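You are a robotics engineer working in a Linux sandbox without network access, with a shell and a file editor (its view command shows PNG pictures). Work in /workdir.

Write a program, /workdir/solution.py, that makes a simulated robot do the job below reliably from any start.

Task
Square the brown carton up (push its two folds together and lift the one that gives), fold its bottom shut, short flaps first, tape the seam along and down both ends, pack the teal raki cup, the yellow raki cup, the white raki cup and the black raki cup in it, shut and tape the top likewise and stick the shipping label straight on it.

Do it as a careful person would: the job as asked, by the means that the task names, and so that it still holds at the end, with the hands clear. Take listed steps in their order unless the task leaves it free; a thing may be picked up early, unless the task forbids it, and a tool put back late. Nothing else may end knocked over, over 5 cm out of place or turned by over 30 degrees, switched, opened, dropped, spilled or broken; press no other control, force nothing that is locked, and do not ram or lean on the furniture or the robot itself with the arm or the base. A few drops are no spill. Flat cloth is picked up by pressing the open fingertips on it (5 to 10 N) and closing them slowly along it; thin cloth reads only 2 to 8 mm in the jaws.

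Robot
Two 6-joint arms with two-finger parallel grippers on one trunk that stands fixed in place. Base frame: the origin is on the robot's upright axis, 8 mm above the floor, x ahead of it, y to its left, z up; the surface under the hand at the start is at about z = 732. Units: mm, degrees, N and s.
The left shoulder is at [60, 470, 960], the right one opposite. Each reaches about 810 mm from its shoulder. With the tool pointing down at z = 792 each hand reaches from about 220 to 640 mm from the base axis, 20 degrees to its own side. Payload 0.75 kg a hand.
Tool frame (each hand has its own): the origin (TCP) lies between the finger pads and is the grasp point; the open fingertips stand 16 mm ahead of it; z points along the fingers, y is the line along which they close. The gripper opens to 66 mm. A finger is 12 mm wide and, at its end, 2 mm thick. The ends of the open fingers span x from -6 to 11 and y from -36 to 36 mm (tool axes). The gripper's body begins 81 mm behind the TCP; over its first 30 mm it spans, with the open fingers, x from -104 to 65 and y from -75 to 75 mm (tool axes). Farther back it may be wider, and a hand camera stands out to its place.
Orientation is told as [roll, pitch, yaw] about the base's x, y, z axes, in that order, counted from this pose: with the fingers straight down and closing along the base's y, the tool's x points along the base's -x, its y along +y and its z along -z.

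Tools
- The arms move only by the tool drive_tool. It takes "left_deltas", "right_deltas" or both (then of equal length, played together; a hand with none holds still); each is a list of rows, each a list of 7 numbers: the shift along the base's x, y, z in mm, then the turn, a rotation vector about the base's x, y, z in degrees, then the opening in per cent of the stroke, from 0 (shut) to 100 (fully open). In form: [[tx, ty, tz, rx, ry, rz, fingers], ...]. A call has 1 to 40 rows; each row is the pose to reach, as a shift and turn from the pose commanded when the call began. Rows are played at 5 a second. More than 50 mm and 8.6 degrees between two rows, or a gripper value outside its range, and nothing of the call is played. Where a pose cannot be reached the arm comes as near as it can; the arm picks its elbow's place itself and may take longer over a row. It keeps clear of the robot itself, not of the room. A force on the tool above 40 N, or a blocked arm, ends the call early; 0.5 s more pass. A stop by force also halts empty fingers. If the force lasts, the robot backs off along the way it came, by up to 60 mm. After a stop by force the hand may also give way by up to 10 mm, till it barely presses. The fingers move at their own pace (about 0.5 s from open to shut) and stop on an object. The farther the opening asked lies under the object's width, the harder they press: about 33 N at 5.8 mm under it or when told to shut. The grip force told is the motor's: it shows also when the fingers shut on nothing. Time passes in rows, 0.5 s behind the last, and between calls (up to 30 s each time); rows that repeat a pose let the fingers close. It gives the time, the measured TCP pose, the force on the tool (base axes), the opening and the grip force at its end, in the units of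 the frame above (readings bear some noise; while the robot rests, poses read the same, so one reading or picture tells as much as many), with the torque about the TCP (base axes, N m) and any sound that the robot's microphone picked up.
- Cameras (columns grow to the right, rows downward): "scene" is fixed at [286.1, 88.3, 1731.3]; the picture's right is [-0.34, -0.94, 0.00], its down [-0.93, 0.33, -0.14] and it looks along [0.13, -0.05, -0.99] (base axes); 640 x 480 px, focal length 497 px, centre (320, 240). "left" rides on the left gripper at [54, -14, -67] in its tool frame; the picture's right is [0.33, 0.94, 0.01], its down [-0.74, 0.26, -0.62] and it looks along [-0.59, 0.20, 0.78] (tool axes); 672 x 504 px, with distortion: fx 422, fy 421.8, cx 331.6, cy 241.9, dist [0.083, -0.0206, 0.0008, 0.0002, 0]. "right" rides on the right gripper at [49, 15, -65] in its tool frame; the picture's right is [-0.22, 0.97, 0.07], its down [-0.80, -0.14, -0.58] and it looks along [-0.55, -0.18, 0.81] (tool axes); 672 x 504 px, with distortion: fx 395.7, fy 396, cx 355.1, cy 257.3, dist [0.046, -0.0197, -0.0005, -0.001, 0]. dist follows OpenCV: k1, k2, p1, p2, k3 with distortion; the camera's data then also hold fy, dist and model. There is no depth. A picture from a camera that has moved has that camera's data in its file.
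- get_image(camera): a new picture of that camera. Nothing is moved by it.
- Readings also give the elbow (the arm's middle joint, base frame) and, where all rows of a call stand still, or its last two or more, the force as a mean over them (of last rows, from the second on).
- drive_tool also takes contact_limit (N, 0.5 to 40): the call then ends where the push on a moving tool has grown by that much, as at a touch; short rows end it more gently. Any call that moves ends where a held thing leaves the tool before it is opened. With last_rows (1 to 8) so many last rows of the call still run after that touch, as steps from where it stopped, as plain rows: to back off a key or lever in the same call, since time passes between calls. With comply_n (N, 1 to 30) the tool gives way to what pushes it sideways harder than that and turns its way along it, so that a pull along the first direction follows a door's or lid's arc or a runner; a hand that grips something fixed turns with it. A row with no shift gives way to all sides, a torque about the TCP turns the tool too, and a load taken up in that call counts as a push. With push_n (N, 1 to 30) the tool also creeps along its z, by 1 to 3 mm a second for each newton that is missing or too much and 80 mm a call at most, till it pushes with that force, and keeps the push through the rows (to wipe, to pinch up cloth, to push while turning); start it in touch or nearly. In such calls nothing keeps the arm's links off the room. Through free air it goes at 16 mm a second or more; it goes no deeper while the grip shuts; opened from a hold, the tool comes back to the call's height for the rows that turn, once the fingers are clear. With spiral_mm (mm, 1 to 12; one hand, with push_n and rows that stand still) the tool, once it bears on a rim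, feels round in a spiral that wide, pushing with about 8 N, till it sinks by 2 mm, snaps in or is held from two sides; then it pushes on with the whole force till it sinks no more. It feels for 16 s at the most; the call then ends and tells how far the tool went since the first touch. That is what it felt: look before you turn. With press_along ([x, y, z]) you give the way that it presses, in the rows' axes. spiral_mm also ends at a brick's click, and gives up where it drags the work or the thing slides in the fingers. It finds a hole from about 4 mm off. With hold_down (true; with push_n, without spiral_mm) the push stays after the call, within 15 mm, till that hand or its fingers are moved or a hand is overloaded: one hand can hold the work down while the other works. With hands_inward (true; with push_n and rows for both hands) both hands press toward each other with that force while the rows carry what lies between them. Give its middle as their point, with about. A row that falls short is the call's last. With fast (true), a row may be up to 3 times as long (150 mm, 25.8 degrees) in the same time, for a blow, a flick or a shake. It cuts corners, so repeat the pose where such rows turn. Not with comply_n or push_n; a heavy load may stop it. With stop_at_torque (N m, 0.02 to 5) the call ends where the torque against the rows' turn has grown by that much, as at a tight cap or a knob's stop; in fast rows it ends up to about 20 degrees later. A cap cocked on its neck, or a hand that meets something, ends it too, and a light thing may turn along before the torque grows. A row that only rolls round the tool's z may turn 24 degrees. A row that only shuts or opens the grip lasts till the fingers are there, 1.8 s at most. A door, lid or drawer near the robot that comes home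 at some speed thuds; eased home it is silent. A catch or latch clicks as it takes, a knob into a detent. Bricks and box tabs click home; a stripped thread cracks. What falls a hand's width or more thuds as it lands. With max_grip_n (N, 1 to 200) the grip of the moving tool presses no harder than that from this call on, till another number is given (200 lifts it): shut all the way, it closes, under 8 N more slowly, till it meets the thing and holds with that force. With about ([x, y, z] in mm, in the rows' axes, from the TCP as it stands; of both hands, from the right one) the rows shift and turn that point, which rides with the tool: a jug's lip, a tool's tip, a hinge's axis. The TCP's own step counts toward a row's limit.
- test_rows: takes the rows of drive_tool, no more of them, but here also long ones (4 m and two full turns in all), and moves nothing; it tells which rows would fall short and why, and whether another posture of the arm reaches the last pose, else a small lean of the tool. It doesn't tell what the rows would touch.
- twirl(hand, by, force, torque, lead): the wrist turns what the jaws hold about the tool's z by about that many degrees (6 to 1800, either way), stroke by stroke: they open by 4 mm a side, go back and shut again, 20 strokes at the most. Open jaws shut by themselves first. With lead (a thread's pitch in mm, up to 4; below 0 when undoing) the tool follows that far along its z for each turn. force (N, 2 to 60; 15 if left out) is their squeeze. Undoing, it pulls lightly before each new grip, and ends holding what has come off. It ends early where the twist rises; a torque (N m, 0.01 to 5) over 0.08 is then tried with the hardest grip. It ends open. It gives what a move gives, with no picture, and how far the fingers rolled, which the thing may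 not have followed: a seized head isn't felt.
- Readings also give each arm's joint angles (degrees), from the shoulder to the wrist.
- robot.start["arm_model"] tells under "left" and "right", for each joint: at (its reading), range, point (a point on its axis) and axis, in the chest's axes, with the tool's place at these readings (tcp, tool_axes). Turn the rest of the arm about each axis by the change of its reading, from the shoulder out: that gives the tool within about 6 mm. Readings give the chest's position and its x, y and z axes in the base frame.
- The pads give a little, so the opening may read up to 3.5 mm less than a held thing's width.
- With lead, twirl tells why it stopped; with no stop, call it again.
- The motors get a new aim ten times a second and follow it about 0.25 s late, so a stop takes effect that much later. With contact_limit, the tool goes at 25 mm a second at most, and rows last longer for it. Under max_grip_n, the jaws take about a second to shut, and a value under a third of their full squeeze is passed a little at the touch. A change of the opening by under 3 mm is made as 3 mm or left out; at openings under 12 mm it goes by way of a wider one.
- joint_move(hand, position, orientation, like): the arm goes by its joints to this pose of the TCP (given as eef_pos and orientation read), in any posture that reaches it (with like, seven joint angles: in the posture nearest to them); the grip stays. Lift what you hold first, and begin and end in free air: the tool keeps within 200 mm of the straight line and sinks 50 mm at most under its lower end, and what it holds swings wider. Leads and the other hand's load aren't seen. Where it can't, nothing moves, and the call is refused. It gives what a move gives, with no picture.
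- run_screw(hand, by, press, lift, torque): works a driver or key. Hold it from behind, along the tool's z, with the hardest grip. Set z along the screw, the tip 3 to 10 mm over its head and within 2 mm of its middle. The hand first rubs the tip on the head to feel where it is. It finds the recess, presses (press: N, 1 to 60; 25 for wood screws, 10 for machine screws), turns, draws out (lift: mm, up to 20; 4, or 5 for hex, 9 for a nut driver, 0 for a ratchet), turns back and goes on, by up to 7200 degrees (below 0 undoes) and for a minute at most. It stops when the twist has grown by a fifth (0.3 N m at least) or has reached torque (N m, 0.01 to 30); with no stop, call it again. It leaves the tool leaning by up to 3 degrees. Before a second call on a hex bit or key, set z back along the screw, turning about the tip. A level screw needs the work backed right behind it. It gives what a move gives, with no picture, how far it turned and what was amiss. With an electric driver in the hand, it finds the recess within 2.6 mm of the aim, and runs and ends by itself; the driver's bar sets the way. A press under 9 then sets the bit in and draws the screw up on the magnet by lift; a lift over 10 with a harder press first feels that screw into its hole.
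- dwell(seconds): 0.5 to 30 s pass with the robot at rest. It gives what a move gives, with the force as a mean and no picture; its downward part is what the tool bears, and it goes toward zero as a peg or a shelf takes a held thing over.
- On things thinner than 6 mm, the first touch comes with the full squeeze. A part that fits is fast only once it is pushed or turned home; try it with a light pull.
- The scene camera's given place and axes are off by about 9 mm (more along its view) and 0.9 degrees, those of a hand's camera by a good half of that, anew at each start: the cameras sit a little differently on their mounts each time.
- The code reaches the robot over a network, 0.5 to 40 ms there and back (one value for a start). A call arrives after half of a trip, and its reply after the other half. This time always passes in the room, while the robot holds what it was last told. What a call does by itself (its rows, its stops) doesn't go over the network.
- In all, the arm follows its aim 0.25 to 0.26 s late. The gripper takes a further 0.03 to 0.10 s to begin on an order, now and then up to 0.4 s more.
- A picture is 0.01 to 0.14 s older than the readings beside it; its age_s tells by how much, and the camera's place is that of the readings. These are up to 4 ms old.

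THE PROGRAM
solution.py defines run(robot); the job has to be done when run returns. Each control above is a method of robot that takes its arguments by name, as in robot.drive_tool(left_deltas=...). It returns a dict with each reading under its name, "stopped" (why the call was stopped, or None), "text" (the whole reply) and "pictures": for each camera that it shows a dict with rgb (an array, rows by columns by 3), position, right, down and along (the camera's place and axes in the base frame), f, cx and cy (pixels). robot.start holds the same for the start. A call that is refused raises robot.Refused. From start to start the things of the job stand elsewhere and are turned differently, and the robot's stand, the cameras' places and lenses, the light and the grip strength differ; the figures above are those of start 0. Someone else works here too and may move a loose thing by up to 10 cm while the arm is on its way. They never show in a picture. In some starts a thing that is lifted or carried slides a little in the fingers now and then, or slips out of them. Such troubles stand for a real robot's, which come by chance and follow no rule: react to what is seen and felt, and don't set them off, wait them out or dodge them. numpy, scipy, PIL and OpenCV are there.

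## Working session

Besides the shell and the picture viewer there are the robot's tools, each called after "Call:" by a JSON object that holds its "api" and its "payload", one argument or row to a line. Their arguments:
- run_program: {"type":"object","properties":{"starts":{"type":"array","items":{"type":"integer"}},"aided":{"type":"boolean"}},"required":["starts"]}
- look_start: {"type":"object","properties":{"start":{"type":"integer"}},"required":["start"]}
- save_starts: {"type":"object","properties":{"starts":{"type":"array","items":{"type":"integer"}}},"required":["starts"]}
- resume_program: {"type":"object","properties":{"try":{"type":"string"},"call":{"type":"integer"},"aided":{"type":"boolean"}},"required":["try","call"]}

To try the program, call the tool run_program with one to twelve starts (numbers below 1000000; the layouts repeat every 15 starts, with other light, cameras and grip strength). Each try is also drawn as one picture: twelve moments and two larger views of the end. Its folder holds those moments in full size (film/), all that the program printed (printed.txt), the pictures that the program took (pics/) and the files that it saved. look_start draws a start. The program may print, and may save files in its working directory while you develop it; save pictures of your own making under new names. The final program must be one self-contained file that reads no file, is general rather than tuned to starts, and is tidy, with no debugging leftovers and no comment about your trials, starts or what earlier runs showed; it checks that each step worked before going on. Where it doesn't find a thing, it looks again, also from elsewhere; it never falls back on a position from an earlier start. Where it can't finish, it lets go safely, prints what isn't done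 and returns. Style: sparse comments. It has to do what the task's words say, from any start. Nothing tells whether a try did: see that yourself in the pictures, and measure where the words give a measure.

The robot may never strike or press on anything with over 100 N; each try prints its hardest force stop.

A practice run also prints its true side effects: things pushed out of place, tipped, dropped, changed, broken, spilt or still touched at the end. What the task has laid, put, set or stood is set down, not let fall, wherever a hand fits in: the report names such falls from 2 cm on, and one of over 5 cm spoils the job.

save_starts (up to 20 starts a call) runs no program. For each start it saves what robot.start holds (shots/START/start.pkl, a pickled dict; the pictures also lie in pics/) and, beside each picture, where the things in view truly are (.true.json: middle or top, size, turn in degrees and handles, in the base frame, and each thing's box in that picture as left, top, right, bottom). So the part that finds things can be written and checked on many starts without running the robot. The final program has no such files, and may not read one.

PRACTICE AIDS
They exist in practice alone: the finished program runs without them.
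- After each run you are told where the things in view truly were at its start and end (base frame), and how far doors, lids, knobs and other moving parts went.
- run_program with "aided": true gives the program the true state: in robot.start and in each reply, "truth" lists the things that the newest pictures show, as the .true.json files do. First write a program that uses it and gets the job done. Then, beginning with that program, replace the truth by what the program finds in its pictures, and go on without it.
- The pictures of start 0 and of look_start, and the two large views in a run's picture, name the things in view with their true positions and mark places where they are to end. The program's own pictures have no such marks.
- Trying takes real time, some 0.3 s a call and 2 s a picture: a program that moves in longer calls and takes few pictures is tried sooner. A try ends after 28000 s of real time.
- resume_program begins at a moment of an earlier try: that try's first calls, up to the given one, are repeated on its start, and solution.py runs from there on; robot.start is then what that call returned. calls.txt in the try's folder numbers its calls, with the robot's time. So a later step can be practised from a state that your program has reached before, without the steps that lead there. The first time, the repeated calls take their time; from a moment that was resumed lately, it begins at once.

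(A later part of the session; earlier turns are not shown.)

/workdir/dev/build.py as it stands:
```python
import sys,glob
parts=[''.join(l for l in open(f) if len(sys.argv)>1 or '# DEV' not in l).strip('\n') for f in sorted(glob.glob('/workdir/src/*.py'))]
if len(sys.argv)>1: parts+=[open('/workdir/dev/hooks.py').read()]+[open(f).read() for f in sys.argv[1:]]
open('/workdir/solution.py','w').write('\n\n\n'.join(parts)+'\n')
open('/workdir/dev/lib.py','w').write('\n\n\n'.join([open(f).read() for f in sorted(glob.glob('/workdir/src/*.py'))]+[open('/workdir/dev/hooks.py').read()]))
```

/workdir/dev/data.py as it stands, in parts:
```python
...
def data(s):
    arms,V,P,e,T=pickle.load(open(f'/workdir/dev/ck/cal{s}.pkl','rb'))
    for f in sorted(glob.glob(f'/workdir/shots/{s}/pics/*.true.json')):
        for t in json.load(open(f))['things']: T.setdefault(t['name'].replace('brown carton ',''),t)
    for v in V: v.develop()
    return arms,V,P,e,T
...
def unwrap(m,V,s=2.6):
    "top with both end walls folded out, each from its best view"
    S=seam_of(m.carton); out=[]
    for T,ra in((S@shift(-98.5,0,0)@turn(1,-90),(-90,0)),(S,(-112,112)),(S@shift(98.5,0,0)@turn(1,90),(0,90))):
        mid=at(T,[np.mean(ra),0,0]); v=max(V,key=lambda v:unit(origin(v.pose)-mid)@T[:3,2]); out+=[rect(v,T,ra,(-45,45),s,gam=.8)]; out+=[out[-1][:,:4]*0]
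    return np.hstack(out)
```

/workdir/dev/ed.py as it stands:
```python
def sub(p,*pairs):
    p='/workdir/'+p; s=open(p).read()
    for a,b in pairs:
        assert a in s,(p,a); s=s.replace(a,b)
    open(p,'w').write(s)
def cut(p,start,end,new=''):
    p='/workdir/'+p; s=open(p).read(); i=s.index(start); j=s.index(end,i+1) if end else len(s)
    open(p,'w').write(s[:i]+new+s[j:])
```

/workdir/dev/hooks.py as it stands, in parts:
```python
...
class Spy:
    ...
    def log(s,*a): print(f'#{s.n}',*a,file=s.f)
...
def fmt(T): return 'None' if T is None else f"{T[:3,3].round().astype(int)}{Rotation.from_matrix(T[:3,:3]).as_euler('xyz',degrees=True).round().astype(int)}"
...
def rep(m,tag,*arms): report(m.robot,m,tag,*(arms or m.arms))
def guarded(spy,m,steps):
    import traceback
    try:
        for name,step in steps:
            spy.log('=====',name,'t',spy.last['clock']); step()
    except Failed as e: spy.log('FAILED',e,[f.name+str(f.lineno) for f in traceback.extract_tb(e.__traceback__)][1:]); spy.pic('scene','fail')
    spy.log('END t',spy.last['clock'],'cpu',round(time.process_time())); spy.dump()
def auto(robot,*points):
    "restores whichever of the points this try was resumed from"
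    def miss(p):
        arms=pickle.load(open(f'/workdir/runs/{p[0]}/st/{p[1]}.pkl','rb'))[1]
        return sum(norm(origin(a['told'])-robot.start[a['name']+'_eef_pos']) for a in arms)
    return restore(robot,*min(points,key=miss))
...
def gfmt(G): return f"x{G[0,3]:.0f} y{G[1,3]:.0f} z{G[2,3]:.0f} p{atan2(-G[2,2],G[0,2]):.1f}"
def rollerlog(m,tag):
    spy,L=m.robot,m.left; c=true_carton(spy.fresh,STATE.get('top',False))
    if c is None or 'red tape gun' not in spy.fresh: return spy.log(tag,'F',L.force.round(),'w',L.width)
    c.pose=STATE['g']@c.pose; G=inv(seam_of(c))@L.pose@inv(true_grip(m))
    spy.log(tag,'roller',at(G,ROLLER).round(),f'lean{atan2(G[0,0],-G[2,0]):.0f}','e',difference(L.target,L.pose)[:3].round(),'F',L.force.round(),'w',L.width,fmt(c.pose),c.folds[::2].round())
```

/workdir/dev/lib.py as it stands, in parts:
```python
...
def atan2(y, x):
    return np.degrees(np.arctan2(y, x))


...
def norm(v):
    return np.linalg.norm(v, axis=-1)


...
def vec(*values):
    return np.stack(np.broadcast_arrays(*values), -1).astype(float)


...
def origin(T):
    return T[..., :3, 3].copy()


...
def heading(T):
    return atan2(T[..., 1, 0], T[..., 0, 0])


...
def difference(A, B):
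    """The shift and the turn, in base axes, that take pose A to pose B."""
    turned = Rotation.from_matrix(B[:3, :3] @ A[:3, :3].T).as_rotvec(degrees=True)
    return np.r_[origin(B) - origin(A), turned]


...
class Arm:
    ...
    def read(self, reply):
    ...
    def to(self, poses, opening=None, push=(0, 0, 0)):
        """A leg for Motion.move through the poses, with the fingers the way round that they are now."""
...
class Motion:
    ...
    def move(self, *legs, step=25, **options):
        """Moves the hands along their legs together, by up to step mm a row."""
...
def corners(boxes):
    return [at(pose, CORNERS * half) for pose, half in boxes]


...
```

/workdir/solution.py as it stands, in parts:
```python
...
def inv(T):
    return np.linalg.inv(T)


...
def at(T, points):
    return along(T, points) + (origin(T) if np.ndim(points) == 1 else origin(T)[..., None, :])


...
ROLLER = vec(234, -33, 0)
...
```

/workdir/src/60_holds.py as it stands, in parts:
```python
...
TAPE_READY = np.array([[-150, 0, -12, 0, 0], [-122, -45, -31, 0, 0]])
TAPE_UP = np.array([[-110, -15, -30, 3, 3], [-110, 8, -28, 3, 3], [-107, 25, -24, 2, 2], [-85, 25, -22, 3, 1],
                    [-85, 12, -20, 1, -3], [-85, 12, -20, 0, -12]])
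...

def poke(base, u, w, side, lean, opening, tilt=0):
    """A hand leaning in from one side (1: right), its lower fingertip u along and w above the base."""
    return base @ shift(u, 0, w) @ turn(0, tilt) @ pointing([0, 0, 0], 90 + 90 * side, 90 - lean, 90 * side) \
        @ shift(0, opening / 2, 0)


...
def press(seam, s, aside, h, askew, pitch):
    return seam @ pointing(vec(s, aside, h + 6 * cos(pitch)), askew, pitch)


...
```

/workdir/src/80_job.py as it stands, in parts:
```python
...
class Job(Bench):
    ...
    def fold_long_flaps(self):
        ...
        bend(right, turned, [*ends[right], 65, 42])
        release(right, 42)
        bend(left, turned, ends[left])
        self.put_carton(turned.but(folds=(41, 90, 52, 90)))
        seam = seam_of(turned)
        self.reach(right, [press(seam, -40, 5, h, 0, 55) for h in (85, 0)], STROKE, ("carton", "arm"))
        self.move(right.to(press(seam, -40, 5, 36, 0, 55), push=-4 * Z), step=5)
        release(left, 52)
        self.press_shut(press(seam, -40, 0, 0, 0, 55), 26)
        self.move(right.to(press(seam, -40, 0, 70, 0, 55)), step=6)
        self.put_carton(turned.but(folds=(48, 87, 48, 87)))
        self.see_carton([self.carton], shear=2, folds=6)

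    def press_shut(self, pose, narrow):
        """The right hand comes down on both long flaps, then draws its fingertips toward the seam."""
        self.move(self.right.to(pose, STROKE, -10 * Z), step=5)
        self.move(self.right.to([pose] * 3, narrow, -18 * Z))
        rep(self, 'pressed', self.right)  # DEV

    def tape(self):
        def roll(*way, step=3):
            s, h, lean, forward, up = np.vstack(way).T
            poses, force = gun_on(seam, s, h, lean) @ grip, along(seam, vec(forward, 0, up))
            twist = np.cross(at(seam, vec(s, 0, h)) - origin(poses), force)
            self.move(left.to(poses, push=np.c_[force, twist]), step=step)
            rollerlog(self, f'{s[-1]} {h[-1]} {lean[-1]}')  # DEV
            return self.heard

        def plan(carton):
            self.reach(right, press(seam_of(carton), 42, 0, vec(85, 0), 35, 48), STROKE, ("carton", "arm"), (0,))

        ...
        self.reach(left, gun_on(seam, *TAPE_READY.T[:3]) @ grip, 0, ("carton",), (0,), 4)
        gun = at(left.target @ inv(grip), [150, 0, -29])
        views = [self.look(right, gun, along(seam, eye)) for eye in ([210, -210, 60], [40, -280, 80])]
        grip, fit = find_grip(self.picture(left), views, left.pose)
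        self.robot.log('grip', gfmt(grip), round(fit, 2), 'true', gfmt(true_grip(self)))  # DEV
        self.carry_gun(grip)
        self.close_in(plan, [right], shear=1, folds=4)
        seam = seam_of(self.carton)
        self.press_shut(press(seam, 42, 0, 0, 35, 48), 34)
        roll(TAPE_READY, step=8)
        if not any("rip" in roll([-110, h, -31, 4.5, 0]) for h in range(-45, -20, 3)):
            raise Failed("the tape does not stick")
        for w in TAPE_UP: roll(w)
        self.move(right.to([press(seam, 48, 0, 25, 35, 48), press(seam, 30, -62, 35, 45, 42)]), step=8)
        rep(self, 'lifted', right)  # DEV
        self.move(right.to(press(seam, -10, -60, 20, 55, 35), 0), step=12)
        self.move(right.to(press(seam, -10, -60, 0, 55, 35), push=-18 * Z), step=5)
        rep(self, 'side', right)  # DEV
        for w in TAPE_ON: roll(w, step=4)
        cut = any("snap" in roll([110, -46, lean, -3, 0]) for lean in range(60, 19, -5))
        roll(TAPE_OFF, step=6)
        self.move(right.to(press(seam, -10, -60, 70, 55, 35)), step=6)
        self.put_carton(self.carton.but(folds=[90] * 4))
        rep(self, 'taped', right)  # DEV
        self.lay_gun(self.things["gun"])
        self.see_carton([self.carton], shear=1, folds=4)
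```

View /workdir/view/a.png

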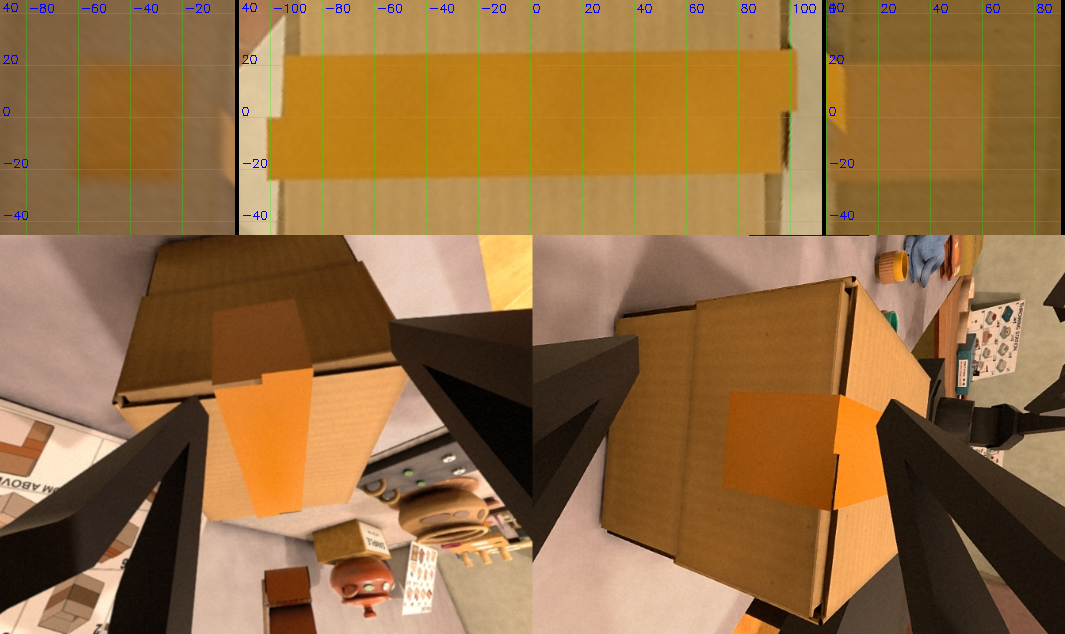

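```bash
cd /workdir
cat > /tmp/e.py <<'E'
exec(open('/workdir/dev/ed.py').read())
cut('src/60_holds.py','TAPE_UP =','def poke','''TAPE_UP = np.array([[-110, -15, -30, 4.5, 2], [-110, 0, -29, 4.5, 2], [-109, 12, -27, 3, 2], [-104, 17, -25, 1, 0],
                    [-96, 16, -23, 0.5, -1], [-94, 12, -22, 0.5, -8], [-85, 12, -20, 0.5, -13]])
TAPE_ON = np.array([[-70, 12, -5, 1, -10], [-30, 12, 10, 1, -10], [30, 12, 25, 1, -10], [75, 12, 42, 0.5, -10],
                    [90, 12, 52, 0, -9], [102, 16, 60, 0, -1], [113, 14, 66, 0, 0], [113, 7, 66, 0, -1],
                    [110, 2, 66, -3, -1], [110, -12, 66, -4, -1], [110, -35, 66, -4, -1]])
TAPE_OFF = np.array([[130, -30, 50, 0, 0], [170, -20, 50, 0, 0], [170, 60, 30, 0, 0]])


''')
cut('src/80_job.py','    def press_shut(','    def tape(','''    def press_shut(self, seam, s, stagger, pitch):
        """The right hand comes down on both long flaps, then draws its fingertips straight toward the seam."""
        for across, force in ((62, 10), (52, 11), (43, 13), (35, 15), (28, 18)):
            pose = press(seam, s, 0, 0, atan2(stagger, across), pitch)
            self.move(self.right.to(pose, norm([stagger, across]), -force * Z), step=5)
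        rep(self, 'pressed', self.right)  # DEV

''')
sub('src/80_job.py',('self.press_shut(press(seam, -40, 0, 0, 0, 55), 26)','self.press_shut(seam, -40, 0, 55)'),('self.press_shut(press(seam, 42, 0, 0, 35, 48), 34)','self.press_shut(seam, 42, 21, 48)'),
('vec(85, 0), 35, 48)','vec(85, 0), 19, 48)'),('[110, -46, lean, -3, 0]','[110, -36, lean, -3, 0]'))
sub('dev/hooks.py',("f'lean{atan2(G[0,0],-G[2,0]):.0f}','e',difference(L.target,L.pose)[:3].round(),'F',L.force.round(),'w',L.width,fmt(c.pose),c.folds[::2].round())","f'lean{-atan2(G[0,0],-G[2,0]):.0f}','F',L.force.round(),np.r_[origin(c.pose)[:2],heading(c.pose),c.shear,c.folds[::2].min()].round())"))
E
python3 /tmp/e.py; cat > exp/x.py <<'E'
def run(robot):
    spy,m=auto(robot,('082_start1',292))
    guarded(spy,m,[('tape',m.tape)])
E
python3 dev/build.py exp/x.py; cat > dev/o.sh <<'E'
#!/bin/bash
# usage: o.sh run_glob [from-section] : compact log
for d in /workdir/runs/$1; do echo "--- $(basename $d)"; sed -n "/===== ${2:-}/,\$p" $d/out.txt | sed -E 's/ +/ /g; s/\[ /[/g; s/ \]/]/g; s/ (bot LRFB|top)( (-?[01]|\?)){4}( |$)/ /g; s/ top( (-?[01]|\?)){4} / /; s/np.float64//g; s/\.( |\])/\1/g; s/\.0 / /g' | sed -E '/>> heard:[^|]*$/{s/#[0-9]+ >> heard: /(/;s/$/)/;N;s/\n/ /}'; grep -A30 Traceback $d/printed.txt | tail -6; done
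E
```

```text
(no output)
```

Call:
{"api": "resume_program", "payload": {
  "try": "082_start1",
  "call": 292,
  "aided": true
}}

```text
start 1: the program ran to its end; ended at 918 s after 93 calls; force stops 0; side effects: none; picture: runs/083_start1/film.png
truly, at the start (base frame, mm): teal raki cup middle [432.0, -163.0, 759.0], turned 63.0 degrees; brown carton inside top [460.0, 289.0, 808.0], turned -108.0 degrees; yellow raki cup middle [378.0, 8.0, 759.0], turned -8.0 degrees; white raki cup middle [311.0, -171.0, 759.0], turned 150.0 degrees; black raki cup middle [465.0, -69.0, 759.0], turned 8.0 degrees; shipping label middle [581.0, -146.0, 809.0], turned -113.0 degrees; label feeder middle [605.0, -157.0, 772.0], turned -113.0 degrees; brown carton back bottom flap middle [378.0, 168.0, 745.0], turned to 0.0 degrees (shut 90.0, open 0.0); brown carton right bottom flap middle [374.0, 143.0, 738.0], turned to -0.0 degrees (shut 90.0, open 0.0); brown carton right wall middle [448.0, 119.0, 738.0], turned to 2.0 degrees (shut 90.0, open 0.0); brown carton right top flap middle [522.0, 96.0, 738.0], turned to -0.0 degrees (shut 90.0, open 0.0); brown carton back wall middle [456.0, 143.0, 745.0], turned to 178.0 degrees (shut 90.0, open 0.0); brown carton back top flap middle [533.0, 119.0, 745.0], turned to 0.0 degrees (shut 90.0, open 0.0); brown carton front bottom flap middle [421.0, 301.0, 736.0], turned to 0.0 degrees (shut 90.0, open 0.0); brown carton left bottom flap middle [432.0, 324.0, 742.0], turned to 0.0 degrees (shut 90.0, open 0.0); brown carton left wall middle [506.0, 301.0, 742.0], turned to 2.0 degrees (shut 90.0, open 0.0)
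truly, at the end (base frame, mm): brown carton middle [410.0, 194.0, 851.0], turned -152.0 degrees; teal raki cup middle [432.0, -163.0, 759.0], turned 63.0 degrees; brown carton inside top [445.0, 131.0, 890.0], turned -152.0 degrees; yellow raki cup middle [376.0, -241.0, 759.0], turned -29.0 degrees; white raki cup middle [311.0, -171.0, 759.0], turned 150.0 degrees; black raki cup middle [478.0, -247.0, 759.0], turned -6.0 degrees; shipping label middle [581.0, -146.0, 809.0], turned -113.0 degrees; brown carton front bottom flap middle [427.0, 163.0, 896.0], turned to 89.9 degrees (shut 90.0, open 0.0); brown carton left bottom flap middle [495.0, 160.0, 893.0], turned to 89.7 degrees (shut 90.0, open 0.0); brown carton right bottom flap middle [389.0, 99.0, 893.0], turned to 89.7 degrees (shut 90.0, open 0.0); brown carton back bottom flap middle [456.0, 96.0, 896.0], turned to 89.9 degrees (shut 90.0, open 0.0); brown carton right wall middle [357.0, 83.0, 851.0], turned to 87.2 degrees (shut 90.0, open 0.0); brown carton back wall middle [473.0, 65.0, 851.0], turned to 92.8 degrees (shut 90.0, open 0.0); brown carton front top flap middle [411.0, 194.0, 769.0], turned to 1.0 degrees (shut 90.0, open 0.0); red tape gun middle [431.0, 501.0, 763.0], turned 24.0 degrees; label feeder middle [605.0, -157.0, 772.0], turned -113.0 degrees
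truly, parts that move: brown carton back bottom flap turns from 90 (shut) to 0 (open) degrees: 0 at the start, -6 to 90.3 on the way, 89.9 at the end; brown carton right bottom flap turns from 90 (shut) to 0 (open) degrees: -0 at the start, -0 to 107.8 on the way, 89.7 at the end; brown carton right wall turns from 90 (shut) to 0 (open) degrees: 2 at the start, 2 to 90.9 on the way, 87.2 at the end; brown carton right top flap turns from 90 (shut) to 0 (open) degrees: -0 at the start, -0.1 to -0 on the way, -0.1 at the end; brown carton back wall turns from 90 (shut) to 0 (open) degrees: 178 at the start, 89.1 to 178 on the way, 92.8 at the end; brown carton back top flap turns from 90 (shut) to 0 (open) degrees: 0 at the start, -6.7 to 0.7 on the way, -4.3 at the end; brown carton front bottom flap turns from 90 (shut) to 0 (open) degrees: 0 at the start, -1.5 to 90.3 on the way, 89.9 at the end; brown carton left bottom flap turns from 90 (shut) to 0 (open) degrees: 0 at the start, 0 to 106 on the way, 89.7 at the end
```

```bash
cd /workdir && dev/o.sh '083_*' tape | cut -c1-150
```

```text
--- 083_start1
#292 ===== tape t 697.5
#296 spot gun 1 [342 456 762][0 0 19] 0.26 [-1.2 0.7 0.4 0.5]
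#298 gun 49 21.7
#310 grip x46 y-1 z2 p42.4 0.51 true x44 y-4 z0 p44.6
#314 close in 0.73
#322 carton [382 94 849][0 0 -137] 91 [46 77 48 87] 0.93 off[0.3 -2.3 -0.1 -0 -0 0.6] true 90 [45 86.3 45 86.3]
#328 pressed wall 89 89 91 bot LRFB 90 90 90 90 [332 144 851][-90 0 -137] R e[-4 2 0] F[-3 -2 14] w35
#329 -122 -45 -31 roller [-123 10 -49] lean-31 F [0 3 -5] [384 93 -137 89 90]
#330 -110 -45 -31 roller [-112 5 -49] lean-30 F [-4 -7 -4] [385 94 -137 89 90]
#331 -110 -42 -31 roller [-110 7 -48] lean-29 F [-3 -4 -6] [385 94 -137 89 90]
#332 -110 -39 -31 roller [-111 6 -48] lean-29 F [-4 -3 -6] [385 94 -137 89 90]
(rip) #333 -110 -36 -31 roller [-112 8 -47] lean-28 F [-4 -4 -6] [385 94 -137 89 90]
#334 -110 -15 -30 roller [-110 5 -19] lean-28 F [-4 -5 -6] [385 94 -137 89 90]
(rip) #335 -110 0 -29 roller [-111 4 -6] lean-27 F [-3 -3 -6] [385 94 -137 89 90]
#336 -109 12 -27 roller [-99 3 12] lean-26 F [0 -1 -5] [385 94 -137 89 90]
#337 -104 17 -25 roller [-106 9 11] lean-24 F [0 -4 -4] [385 94 -137 89 90]
#338 -96 16 -23 roller [-103 9 7] lean-22 F [-0 -4 -3] [385 94 -137 89 90]
(rip) #339 -94 12 -22 roller [-111 16 -5] lean-21 F [-1 -5 -3] [385 94 -137 89 90]
#340 -85 12 -20 roller [-110 19 -19] lean-18 F [-3 -6 -3] [385 94 -137 89 90]
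#341 lifted wall 89 89 91 bot LRFB 90 90 90 90 [346 155 851][-90 0 -138] R e[1 0 1] F[4 3 -1] w35
#343 side wall 89 89 91 bot LRFB 90 90 90 90 [346 155 851][-90 0 -138] R e[-1 0 1] F[-1 -1 17] w0
#344 -70 12 -5 roller [-109 19 -10] lean-3 F [-2 -6 -3] [398 104 -138 89 90]
(rip) #345 -30 12 10 roller [-110 14 -10] lean17 F [-2 -6 -3] [412 114 -141 87 90]
#346 30 12 25 roller [-69 36 14] lean33 F [-2 -0 1] [447 129 -151 87 90]
#347 75 12 42 roller [-23 51 14] lean49 F [-4 0 -2] [447 130 -152 87 90]
(snap) #348 90 12 52 roller [-5 56 14] lean57 F [-3 0 -3] [447 130 -152 87 90]
#349 102 16 60 roller [17 59 13] lean60 F [-3 -0 -4] [447 130 -152 87 90]
#350 113 14 66 roller [27 59 12] lean66 F [-4 0 -5] [447 130 -152 87 90]
#351 113 7 66 roller [27 60 12] lean67 F [-0 0 1] [447 130 -152 87 90]
#352 110 2 66 roller [8 49 12] lean68 F [3 1 1] [447 130 -152 87 90]
#353 110 -12 66 roller [1 48 11] lean71 F [2 1 5] [447 130 -152 87 90]
#354 110 -35 66 roller [-11 50 12] lean79 F [2 -1 6] [447 130 -152 87 90]
#355 110 -36 60 roller [-10 51 11] lean72 F [3 -0 4] [447 130 -151 87 90]
#356 110 -36 55 roller [-13 51 14] lean68 F [4 0 4] [447 130 -151 87 90]
#357 110 -36 50 roller [-16 50 13] lean64 F [3 0 5] [447 130 -151 87 90]
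#358 110 -36 45 roller [-20 50 13] lean59 F [3 -0 6] [447 130 -151 87 90]
#359 110 -36 40 roller [-25 51 14] lean55 F [3 0 6] [447 130 -151 87 90]
#360 110 -36 35 roller [-30 54 14] lean51 F [4 -1 6] [447 130 -151 87 90]
#361 110 -36 30 roller [-37 59 13] lean48 F [3 -1 8] [446 131 -152 87 90]
#362 110 -36 25 roller [-39 86 13] lean44 F [3 -1 5] [445 134 -151 87 90]
#363 110 -36 20 roller [-36 86 12] lean39 F [4 -1 6] [444 135 -151 87 90]
#365 170 60 30 roller [85 129 77] lean33 F [1 -0 -5] [444 135 -152 87 90]
#366 taped wall 87 ? 93 bot LRFB 90 90 90 90 top ? -0 ? -4 [410 196 851][-90 0 -151] R e[1 -1 1] F[-1 0 -2] w0
#385 carton [446 133 849][0 0 -151] 87 [94 88 95 92] 0.96 off[0.5 -0.4 0 0.1 -0 0.3] true 87 [89.9 89.7 89.9 89.7]
#385 END t 918.1 cpu 12
```

```bash
cd /workdir && cat > /tmp/e.py <<'E'
exec(open('/workdir/dev/ed.py').read())
cut('src/60_holds.py','TAPE_UP =','TAPE_OFF','''TAPE_UP = np.array([[-110, -15, -30, 4.5, 2], [-110, 0, -29, 4.5, 2], [-109, 14, -27, 3, 2], [-99, 17, -25, 3, 1],
                    [-99, 12, -23, 3, -5], [-88, 12, -20, 2, -13]])
TAPE_ON = np.array([[-70, 12, -5, 1, -10], [-30, 12, 10, 1, -10], [30, 12, 25, 1, -10], [75, 12, 42, 1, -10],
                    [90, 12, 52, 1, -9], [104, 16, 60, 1, -1], [115, 12, 66, 1, 0], [115, -4, 66, 0.5, -1],
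                    [110, -5, 66, -3, -1], [110, -20, 66, -4, -1], [110, -35, 66, -4, -1]])
''')
sub('dev/hooks.py',('def rollerlog(m,tag):','def rollerlog(m,tag,seen):'),("spy.log(tag,'roller',","spy.log(tag,seen.round(),'true',"))
sub('src/80_job.py',("{lean[-1]}')  # DEV","{lean[-1]}', at(inv(seam) @ left.pose @ inv(grip), ROLLER))  # DEV"))
E
python3 /tmp/e.py; python3 dev/build.py exp/x.py; tail -3 solution.py
```

```text
    spy,m=auto(robot,('082_start1',292))
    guarded(spy,m,[('tape',m.tape)])
```

Call:
{"api": "resume_program", "payload": {
  "try": "082_start1",
  "call": 292,
  "aided": true
}}

```text
start 1: the program ran to its end; ended at 906 s after 87 calls; force stops 0; side effects: none; picture: runs/084_start1/film.png
truly, at the start (base frame, mm): teal raki cup middle [432.0, -163.0, 759.0], turned 63.0 degrees; brown carton inside top [460.0, 289.0, 808.0], turned -108.0 degrees; yellow raki cup middle [378.0, 8.0, 759.0], turned -8.0 degrees; white raki cup middle [311.0, -171.0, 759.0], turned 150.0 degrees; black raki cup middle [465.0, -69.0, 759.0], turned 8.0 degrees; shipping label middle [581.0, -146.0, 809.0], turned -113.0 degrees; label feeder middle [605.0, -157.0, 772.0], turned -113.0 degrees; brown carton back bottom flap middle [378.0, 168.0, 745.0], turned to 0.0 degrees (shut 90.0, open 0.0); brown carton right bottom flap middle [374.0, 143.0, 738.0], turned to -0.0 degrees (shut 90.0, open 0.0); brown carton right wall middle [448.0, 119.0, 738.0], turned to 2.0 degrees (shut 90.0, open 0.0); brown carton right top flap middle [522.0, 96.0, 738.0], turned to -0.0 degrees (shut 90.0, open 0.0); brown carton back wall middle [456.0, 143.0, 745.0], turned to 178.0 degrees (shut 90.0, open 0.0); brown carton back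 top flap middle [533.0, 119.0, 745.0], turned to 0.0 degrees (shut 90.0, open 0.0); brown carton front bottom flap middle [421.0, 301.0, 736.0], turned to 0.0 degrees (shut 90.0, open 0.0); brown carton left bottom flap middle [432.0, 324.0, 742.0], turned to 0.0 degrees (shut 90.0, open 0.0); brown carton left wall middle [506.0, 301.0, 742.0], turned to 2.0 degrees (shut 90.0, open 0.0)
truly, at the end (base frame, mm): brown carton middle [330.0, 144.0, 851.0], turned -137.0 degrees; teal raki cup middle [432.0, -163.0, 759.0], turned 63.0 degrees; brown carton inside top [379.0, 91.0, 890.0], turned -137.0 degrees; yellow raki cup middle [376.0, -241.0, 759.0], turned -29.0 degrees; white raki cup middle [311.0, -171.0, 759.0], turned 150.0 degrees; black raki cup middle [478.0, -247.0, 759.0], turned -6.0 degrees; shipping label middle [581.0, -146.0, 809.0], turned -113.0 degrees; brown carton right bottom flap middle [334.0, 50.0, 893.0], turned to 89.9 degrees (shut 90.0, open 0.0); brown carton left bottom flap middle [424.0, 133.0, 893.0], turned to 89.9 degrees (shut 90.0, open 0.0); brown carton front bottom flap middle [355.0, 118.0, 896.0], turned to 90.3 degrees (shut 90.0, open 0.0); brown carton back bottom flap middle [404.0, 65.0, 896.0], turned to 90.3 degrees (shut 90.0, open 0.0); brown carton right wall middle [308.0, 25.0, 851.0], turned to 89.9 degrees (shut 90.0, open 0.0); brown carton left wall middle [450.0, 157.0, 851.0], turned to 89.9 degrees (shut 90.0, open 0.0); brown carton back wall middle [428.0, 39.0, 851.0], turned to 90.1 degrees (shut 90.0, open 0.0); red tape gun middle [425.0, 497.0, 763.0], turned 19.0 degrees; brown carton right top flap middle [308.0, 25.0, 773.0], turned to -0.1 degrees (shut 90.0, open 0.0)
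truly, parts that move: brown carton back bottom flap turns from 90 (shut) to 0 (open) degrees: 0 at the start, 0 to 90.3 on the way, 90.3 at the end; brown carton right bottom flap turns from 90 (shut) to 0 (open) degrees: -0 at the start, -0 to 90 on the way, 89.9 at the end; brown carton right wall turns from 90 (shut) to 0 (open) degrees: 2 at the start, 2 to 90.3 on the way, 89.9 at the end; brown carton right top flap turns from 90 (shut) to 0 (open) degrees: -0 at the start, -0.1 to -0 on the way, -0.1 at the end; brown carton back wall turns from 90 (shut) to 0 (open) degrees: 178 at the start, 89.7 to 178 on the way, 90.1 at the end; brown carton back top flap turns from 90 (shut) to 0 (open) degrees: 0 at the start, -3.1 to 0 on the way, -0.9 at the end; brown carton front bottom flap turns from 90 (shut) to 0 (open) degrees: 0 at the start, 0 to 90.3 on the way, 90.3 at the end; brown carton left bottom flap turns from 90 (shut) to 0 (open) degrees: 0 at the start, 0 to 90 on the way, 89.9 at the end
```

```bash
cd /workdir && dev/o.sh '084_*' tape | cut -c1-150
```

```text
--- 084_start1
#292 ===== tape t 697.5
#296 spot gun 1 [342 456 762][0 0 19] 0.26 [-1.5 0.8 0.4 0.6]
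#298 gun 49 21.7
#309 grip x48 y-1 z-3 p47.7 0.49 true x45 y-3 z1 p48.4
#313 close in 0.72
#320 carton [382 94 849][0 0 -137] 91 [46 76 49 87] 0.93 off[0.4 -2.2 -0.1 -0 -0 0.7] true 90 [45 86.3 45 86.3]
#326 pressed wall 90 90 90 bot LRFB 90 90 90 90 [331 146 851][-90 0 -138] R e[-3 1 0] F[-4 -3 16] w35
#327 -122 -45 -31 [-121 -0 -48] true [-122 -1 -51] lean-31 F [-0 3 -5] [383 94 -138 90 90]
#328 -110 -45 -31 [-107 -2 -47] true [-110 -2 -51] lean-30 F [-4 -7 -4] [384 94 -138 90 90]
#329 -110 -42 -31 [-105 -2 -45] true [-111 -4 -52] lean-29 F [-4 -4 -6] [384 94 -138 90 90]
#330 -110 -39 -31 [-104 -1 -42] true [-111 -3 -50] lean-29 F [-4 -4 -6] [384 94 -138 90 90]
#331 -110 -36 -31 [-104 -1 -39] true [-112 -2 -48] lean-28 F [-4 -3 -5] [384 94 -138 90 90]
(rip) #332 -110 -33 -31 [-104 -1 -36] true [-110 -3 -44] lean-29 F [-4 -5 -6] [384 94 -138 90 90]
#333 -110 -15 -30 [-103 -1 -13] true [-110 -3 -21] lean-28 F [-3 -4 -6] [384 94 -138 90 90]
(rip) #334 -110 0 -29 [-103 -3 2] true [-111 -4 -6] lean-27 F [-2 -3 -6] [384 94 -138 90 90]
#335 -109 14 -27 [-90 -6 20] true [-96 -6 13] lean-26 F [1 -3 -5] [384 94 -138 90 90]
#336 -99 17 -25 [-80 -3 19] true [-86 -5 12] lean-25 F [0 -5 -5] [384 94 -138 90 90]
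(rip) #337 -99 12 -23 [-83 -3 15] true [-83 -5 12] lean-25 F [-0 -4 1] [384 94 -138 90 90]
(rip) #338 -88 12 -20 [-81 1 8] true [-72 -5 13] lean-25 F [-1 -4 6] [384 95 -138 90 90]
#339 lifted wall 90 90 90 bot LRFB 90 90 90 90 [331 145 851][-90 0 -138] R e[1 0 2] F[3 3 0] w35
#341 side wall 90 90 90 bot LRFB 90 90 90 90 [331 145 851][-90 0 -138] R e[0 0 1] F[0 1 16] w0
(rip) #342 -70 12 -5 [-67 -1 11] true [-55 -5 12] lean-10 F [-0 -3 5] [384 95 -138 90 90]
(rip, rip) #343 -30 12 10 [-28 -2 14] true [-24 -2 12] lean7 F [-0 -2 6] [384 95 -138 90 90]
(rip, rip, rip) #344 30 12 25 [32 -1 13] true [29 -3 12] lean25 F [-2 -1 4] [384 95 -138 90 90]
(rip, rip, rip) #345 75 12 42 [77 1 10] true [71 1 12] lean43 F [-3 0 2] [384 95 -138 90 90]
(rip) #346 90 12 52 [93 2 9] true [87 1 10] lean53 F [-3 -1 2] [384 95 -138 90 90]
#347 104 16 60 [109 1 13] true [106 1 12] lean60 F [-3 -0 -4] [384 95 -138 90 90]
#348 115 12 66 [121 0 10] true [117 1 10] lean66 F [-4 0 -5] [384 95 -138 90 90]
#349 115 -4 66 [120 1 -7] true [118 2 -9] lean65 F [1 -0 -2] [384 95 -138 90 90]
(rip) #350 110 -5 66 [112 -1 -8] true [113 -2 -15] lean63 F [7 3 -4] [383 95 -137 90 90]
#351 110 -20 66 [110 -1 -24] true [111 -5 -31] lean63 F [4 4 -3] [383 95 -137 90 90]
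(rip) #352 110 -35 66 [110 -1 -39] true [111 -3 -47] lean63 F [3 5 -2] [383 95 -137 90 90]
#353 110 -36 60 [109 -0 -38] true [113 -4 -46] lean57 F [6 2 -4] [383 95 -137 90 90]
#354 110 -36 55 [108 -0 -39] true [112 -3 -46] lean52 F [5 2 -5] [383 95 -137 90 90]
#355 110 -36 50 [107 -0 -38] true [111 -3 -44] lean47 F [5 2 -5] [383 95 -137 90 90]
#356 110 -36 45 [106 0 -38] true [113 -3 -44] lean42 F [6 1 -4] [383 95 -137 90 90]
(snap) #357 110 -36 40 [108 -0 -37] true [116 -3 -44] lean36 F [5 2 -4] [383 95 -137 90 90]
#358 170 60 30 [172 -0 59] true [177 -3 55] lean27 F [0 -0 -6] [383 95 -137 90 90]
#359 taped wall 90 90 90 bot LRFB 90 90 90 90 [329 145 851][-90 0 -137] R e[0 -1 0] F[0 0 -1] w0
#379 carton [382 94 849][0 0 -137] 91 [84 92 92 89] 0.93 off[-0.4 -0.5 -0.1 0 0 -0.1] true 90 [90.3 89.9 90.3 89.9]
#379 END t 906.2 cpu 11
```

```bash
cd /workdir && ls -la src exp && wc -l src/*
```

```text
exp:
total 116
drwxr-xr-x  2 agent agent 4096 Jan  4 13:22 .
drwxr-xr-x 11 agent agent 4096 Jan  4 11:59 ..
-rw-r--r--  1 agent agent  545 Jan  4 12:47 all.py
-rw-r--r--  1 agent agent 1887 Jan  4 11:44 cup.py
-rw-r--r--  1 agent agent  913 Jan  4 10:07 flap.py
-rw-r--r--  1 agent agent 1327 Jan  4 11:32 flip.py
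-rw-r--r--  1 agent agent 1171 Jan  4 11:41 flip2.py
-rw-r--r--  1 agent agent  869 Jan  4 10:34 fold.py
-rw-r--r--  1 agent agent  949 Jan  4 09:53 gun.py
-rw-r--r--  1 agent agent  982 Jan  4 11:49 label.py
-rw-r--r--  1 agent agent 1369 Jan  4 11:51 label2.py
-rw-r--r--  1 agent agent 1378 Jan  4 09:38 lag.py
-rw-r--r--  1 agent agent 1772 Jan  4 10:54 long.py
-rw-r--r--  1 agent agent 1256 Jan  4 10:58 long2.py
-rw-r--r--  1 agent agent 1066 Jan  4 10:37 over.py
-rw-r--r--  1 agent agent 2558 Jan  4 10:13 sq.py
-rw-r--r--  1 agent agent 3766 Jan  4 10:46 stand.py
-rw-r--r--  1 agent agent  189 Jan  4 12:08 still.py
-rw-r--r--  1 agent agent  298 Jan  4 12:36 survey.py
-rw-r--r--  1 agent agent 1351 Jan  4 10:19 tape1.py
-rw-r--r--  1 agent agent  728 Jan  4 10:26 tape2.py
-rw-r--r--  1 agent agent  388 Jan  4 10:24 tape3.py
-rw-r--r--  1 agent agent 1197 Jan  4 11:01 tape4.py
-rw-r--r--  1 agent agent  963 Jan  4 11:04 tape5.py
-rw-r--r--  1 agent agent 1420 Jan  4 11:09 tape6.py
-rw-r--r--  1 agent agent  917 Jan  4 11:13 tape7.py
-rw-r--r--  1 agent agent 1610 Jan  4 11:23 tape8.py
-rw-r--r--  1 agent agent 1134 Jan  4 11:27 tape9.py
-rw-r--r--  1 agent agent   94 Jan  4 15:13 x.py

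src:
total 108
drwxr-xr-x  2 agent agent  4096 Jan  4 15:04 .
drwxr-xr-x 11 agent agent  4096 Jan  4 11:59 ..
-rw-r--r--  1 agent agent  3628 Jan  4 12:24 10_geometry.py
-rw-r--r--  1 agent agent  7119 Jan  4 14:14 20_arm.py
-rw-r--r--  1 agent agent 11238 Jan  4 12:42 25_motion.py
-rw-r--r--  1 agent agent  2803 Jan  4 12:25 30_camera.py
-rw-r--r--  1 agent agent  4735 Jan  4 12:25 35_calibration.py
-rw-r--r--  1 agent agent  2316 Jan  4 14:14 40_carton.py
-rw-r--r--  1 agent agent  4216 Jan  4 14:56 45_vision.py
-rw-r--r--  1 agent agent  7960 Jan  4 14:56 50_things.py
-rw-r--r--  1 agent agent  4872 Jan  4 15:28 60_holds.py
-rw-r--r--  1 agent agent  6989 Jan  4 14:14 70_bench.py
-rw-r--r--  1 agent agent 25497 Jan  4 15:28 80_job.py
  146 src/10_geometry.py
  146 src/20_arm.py
  215 src/25_motion.py
   55 src/30_camera.py
   88 src/35_calibration.py
   54 src/40_carton.py
   97 src/45_vision.py
  167 src/50_things.py
   99 src/60_holds.py
  144 src/70_bench.py
  465 src/80_job.py
 1676 total
```

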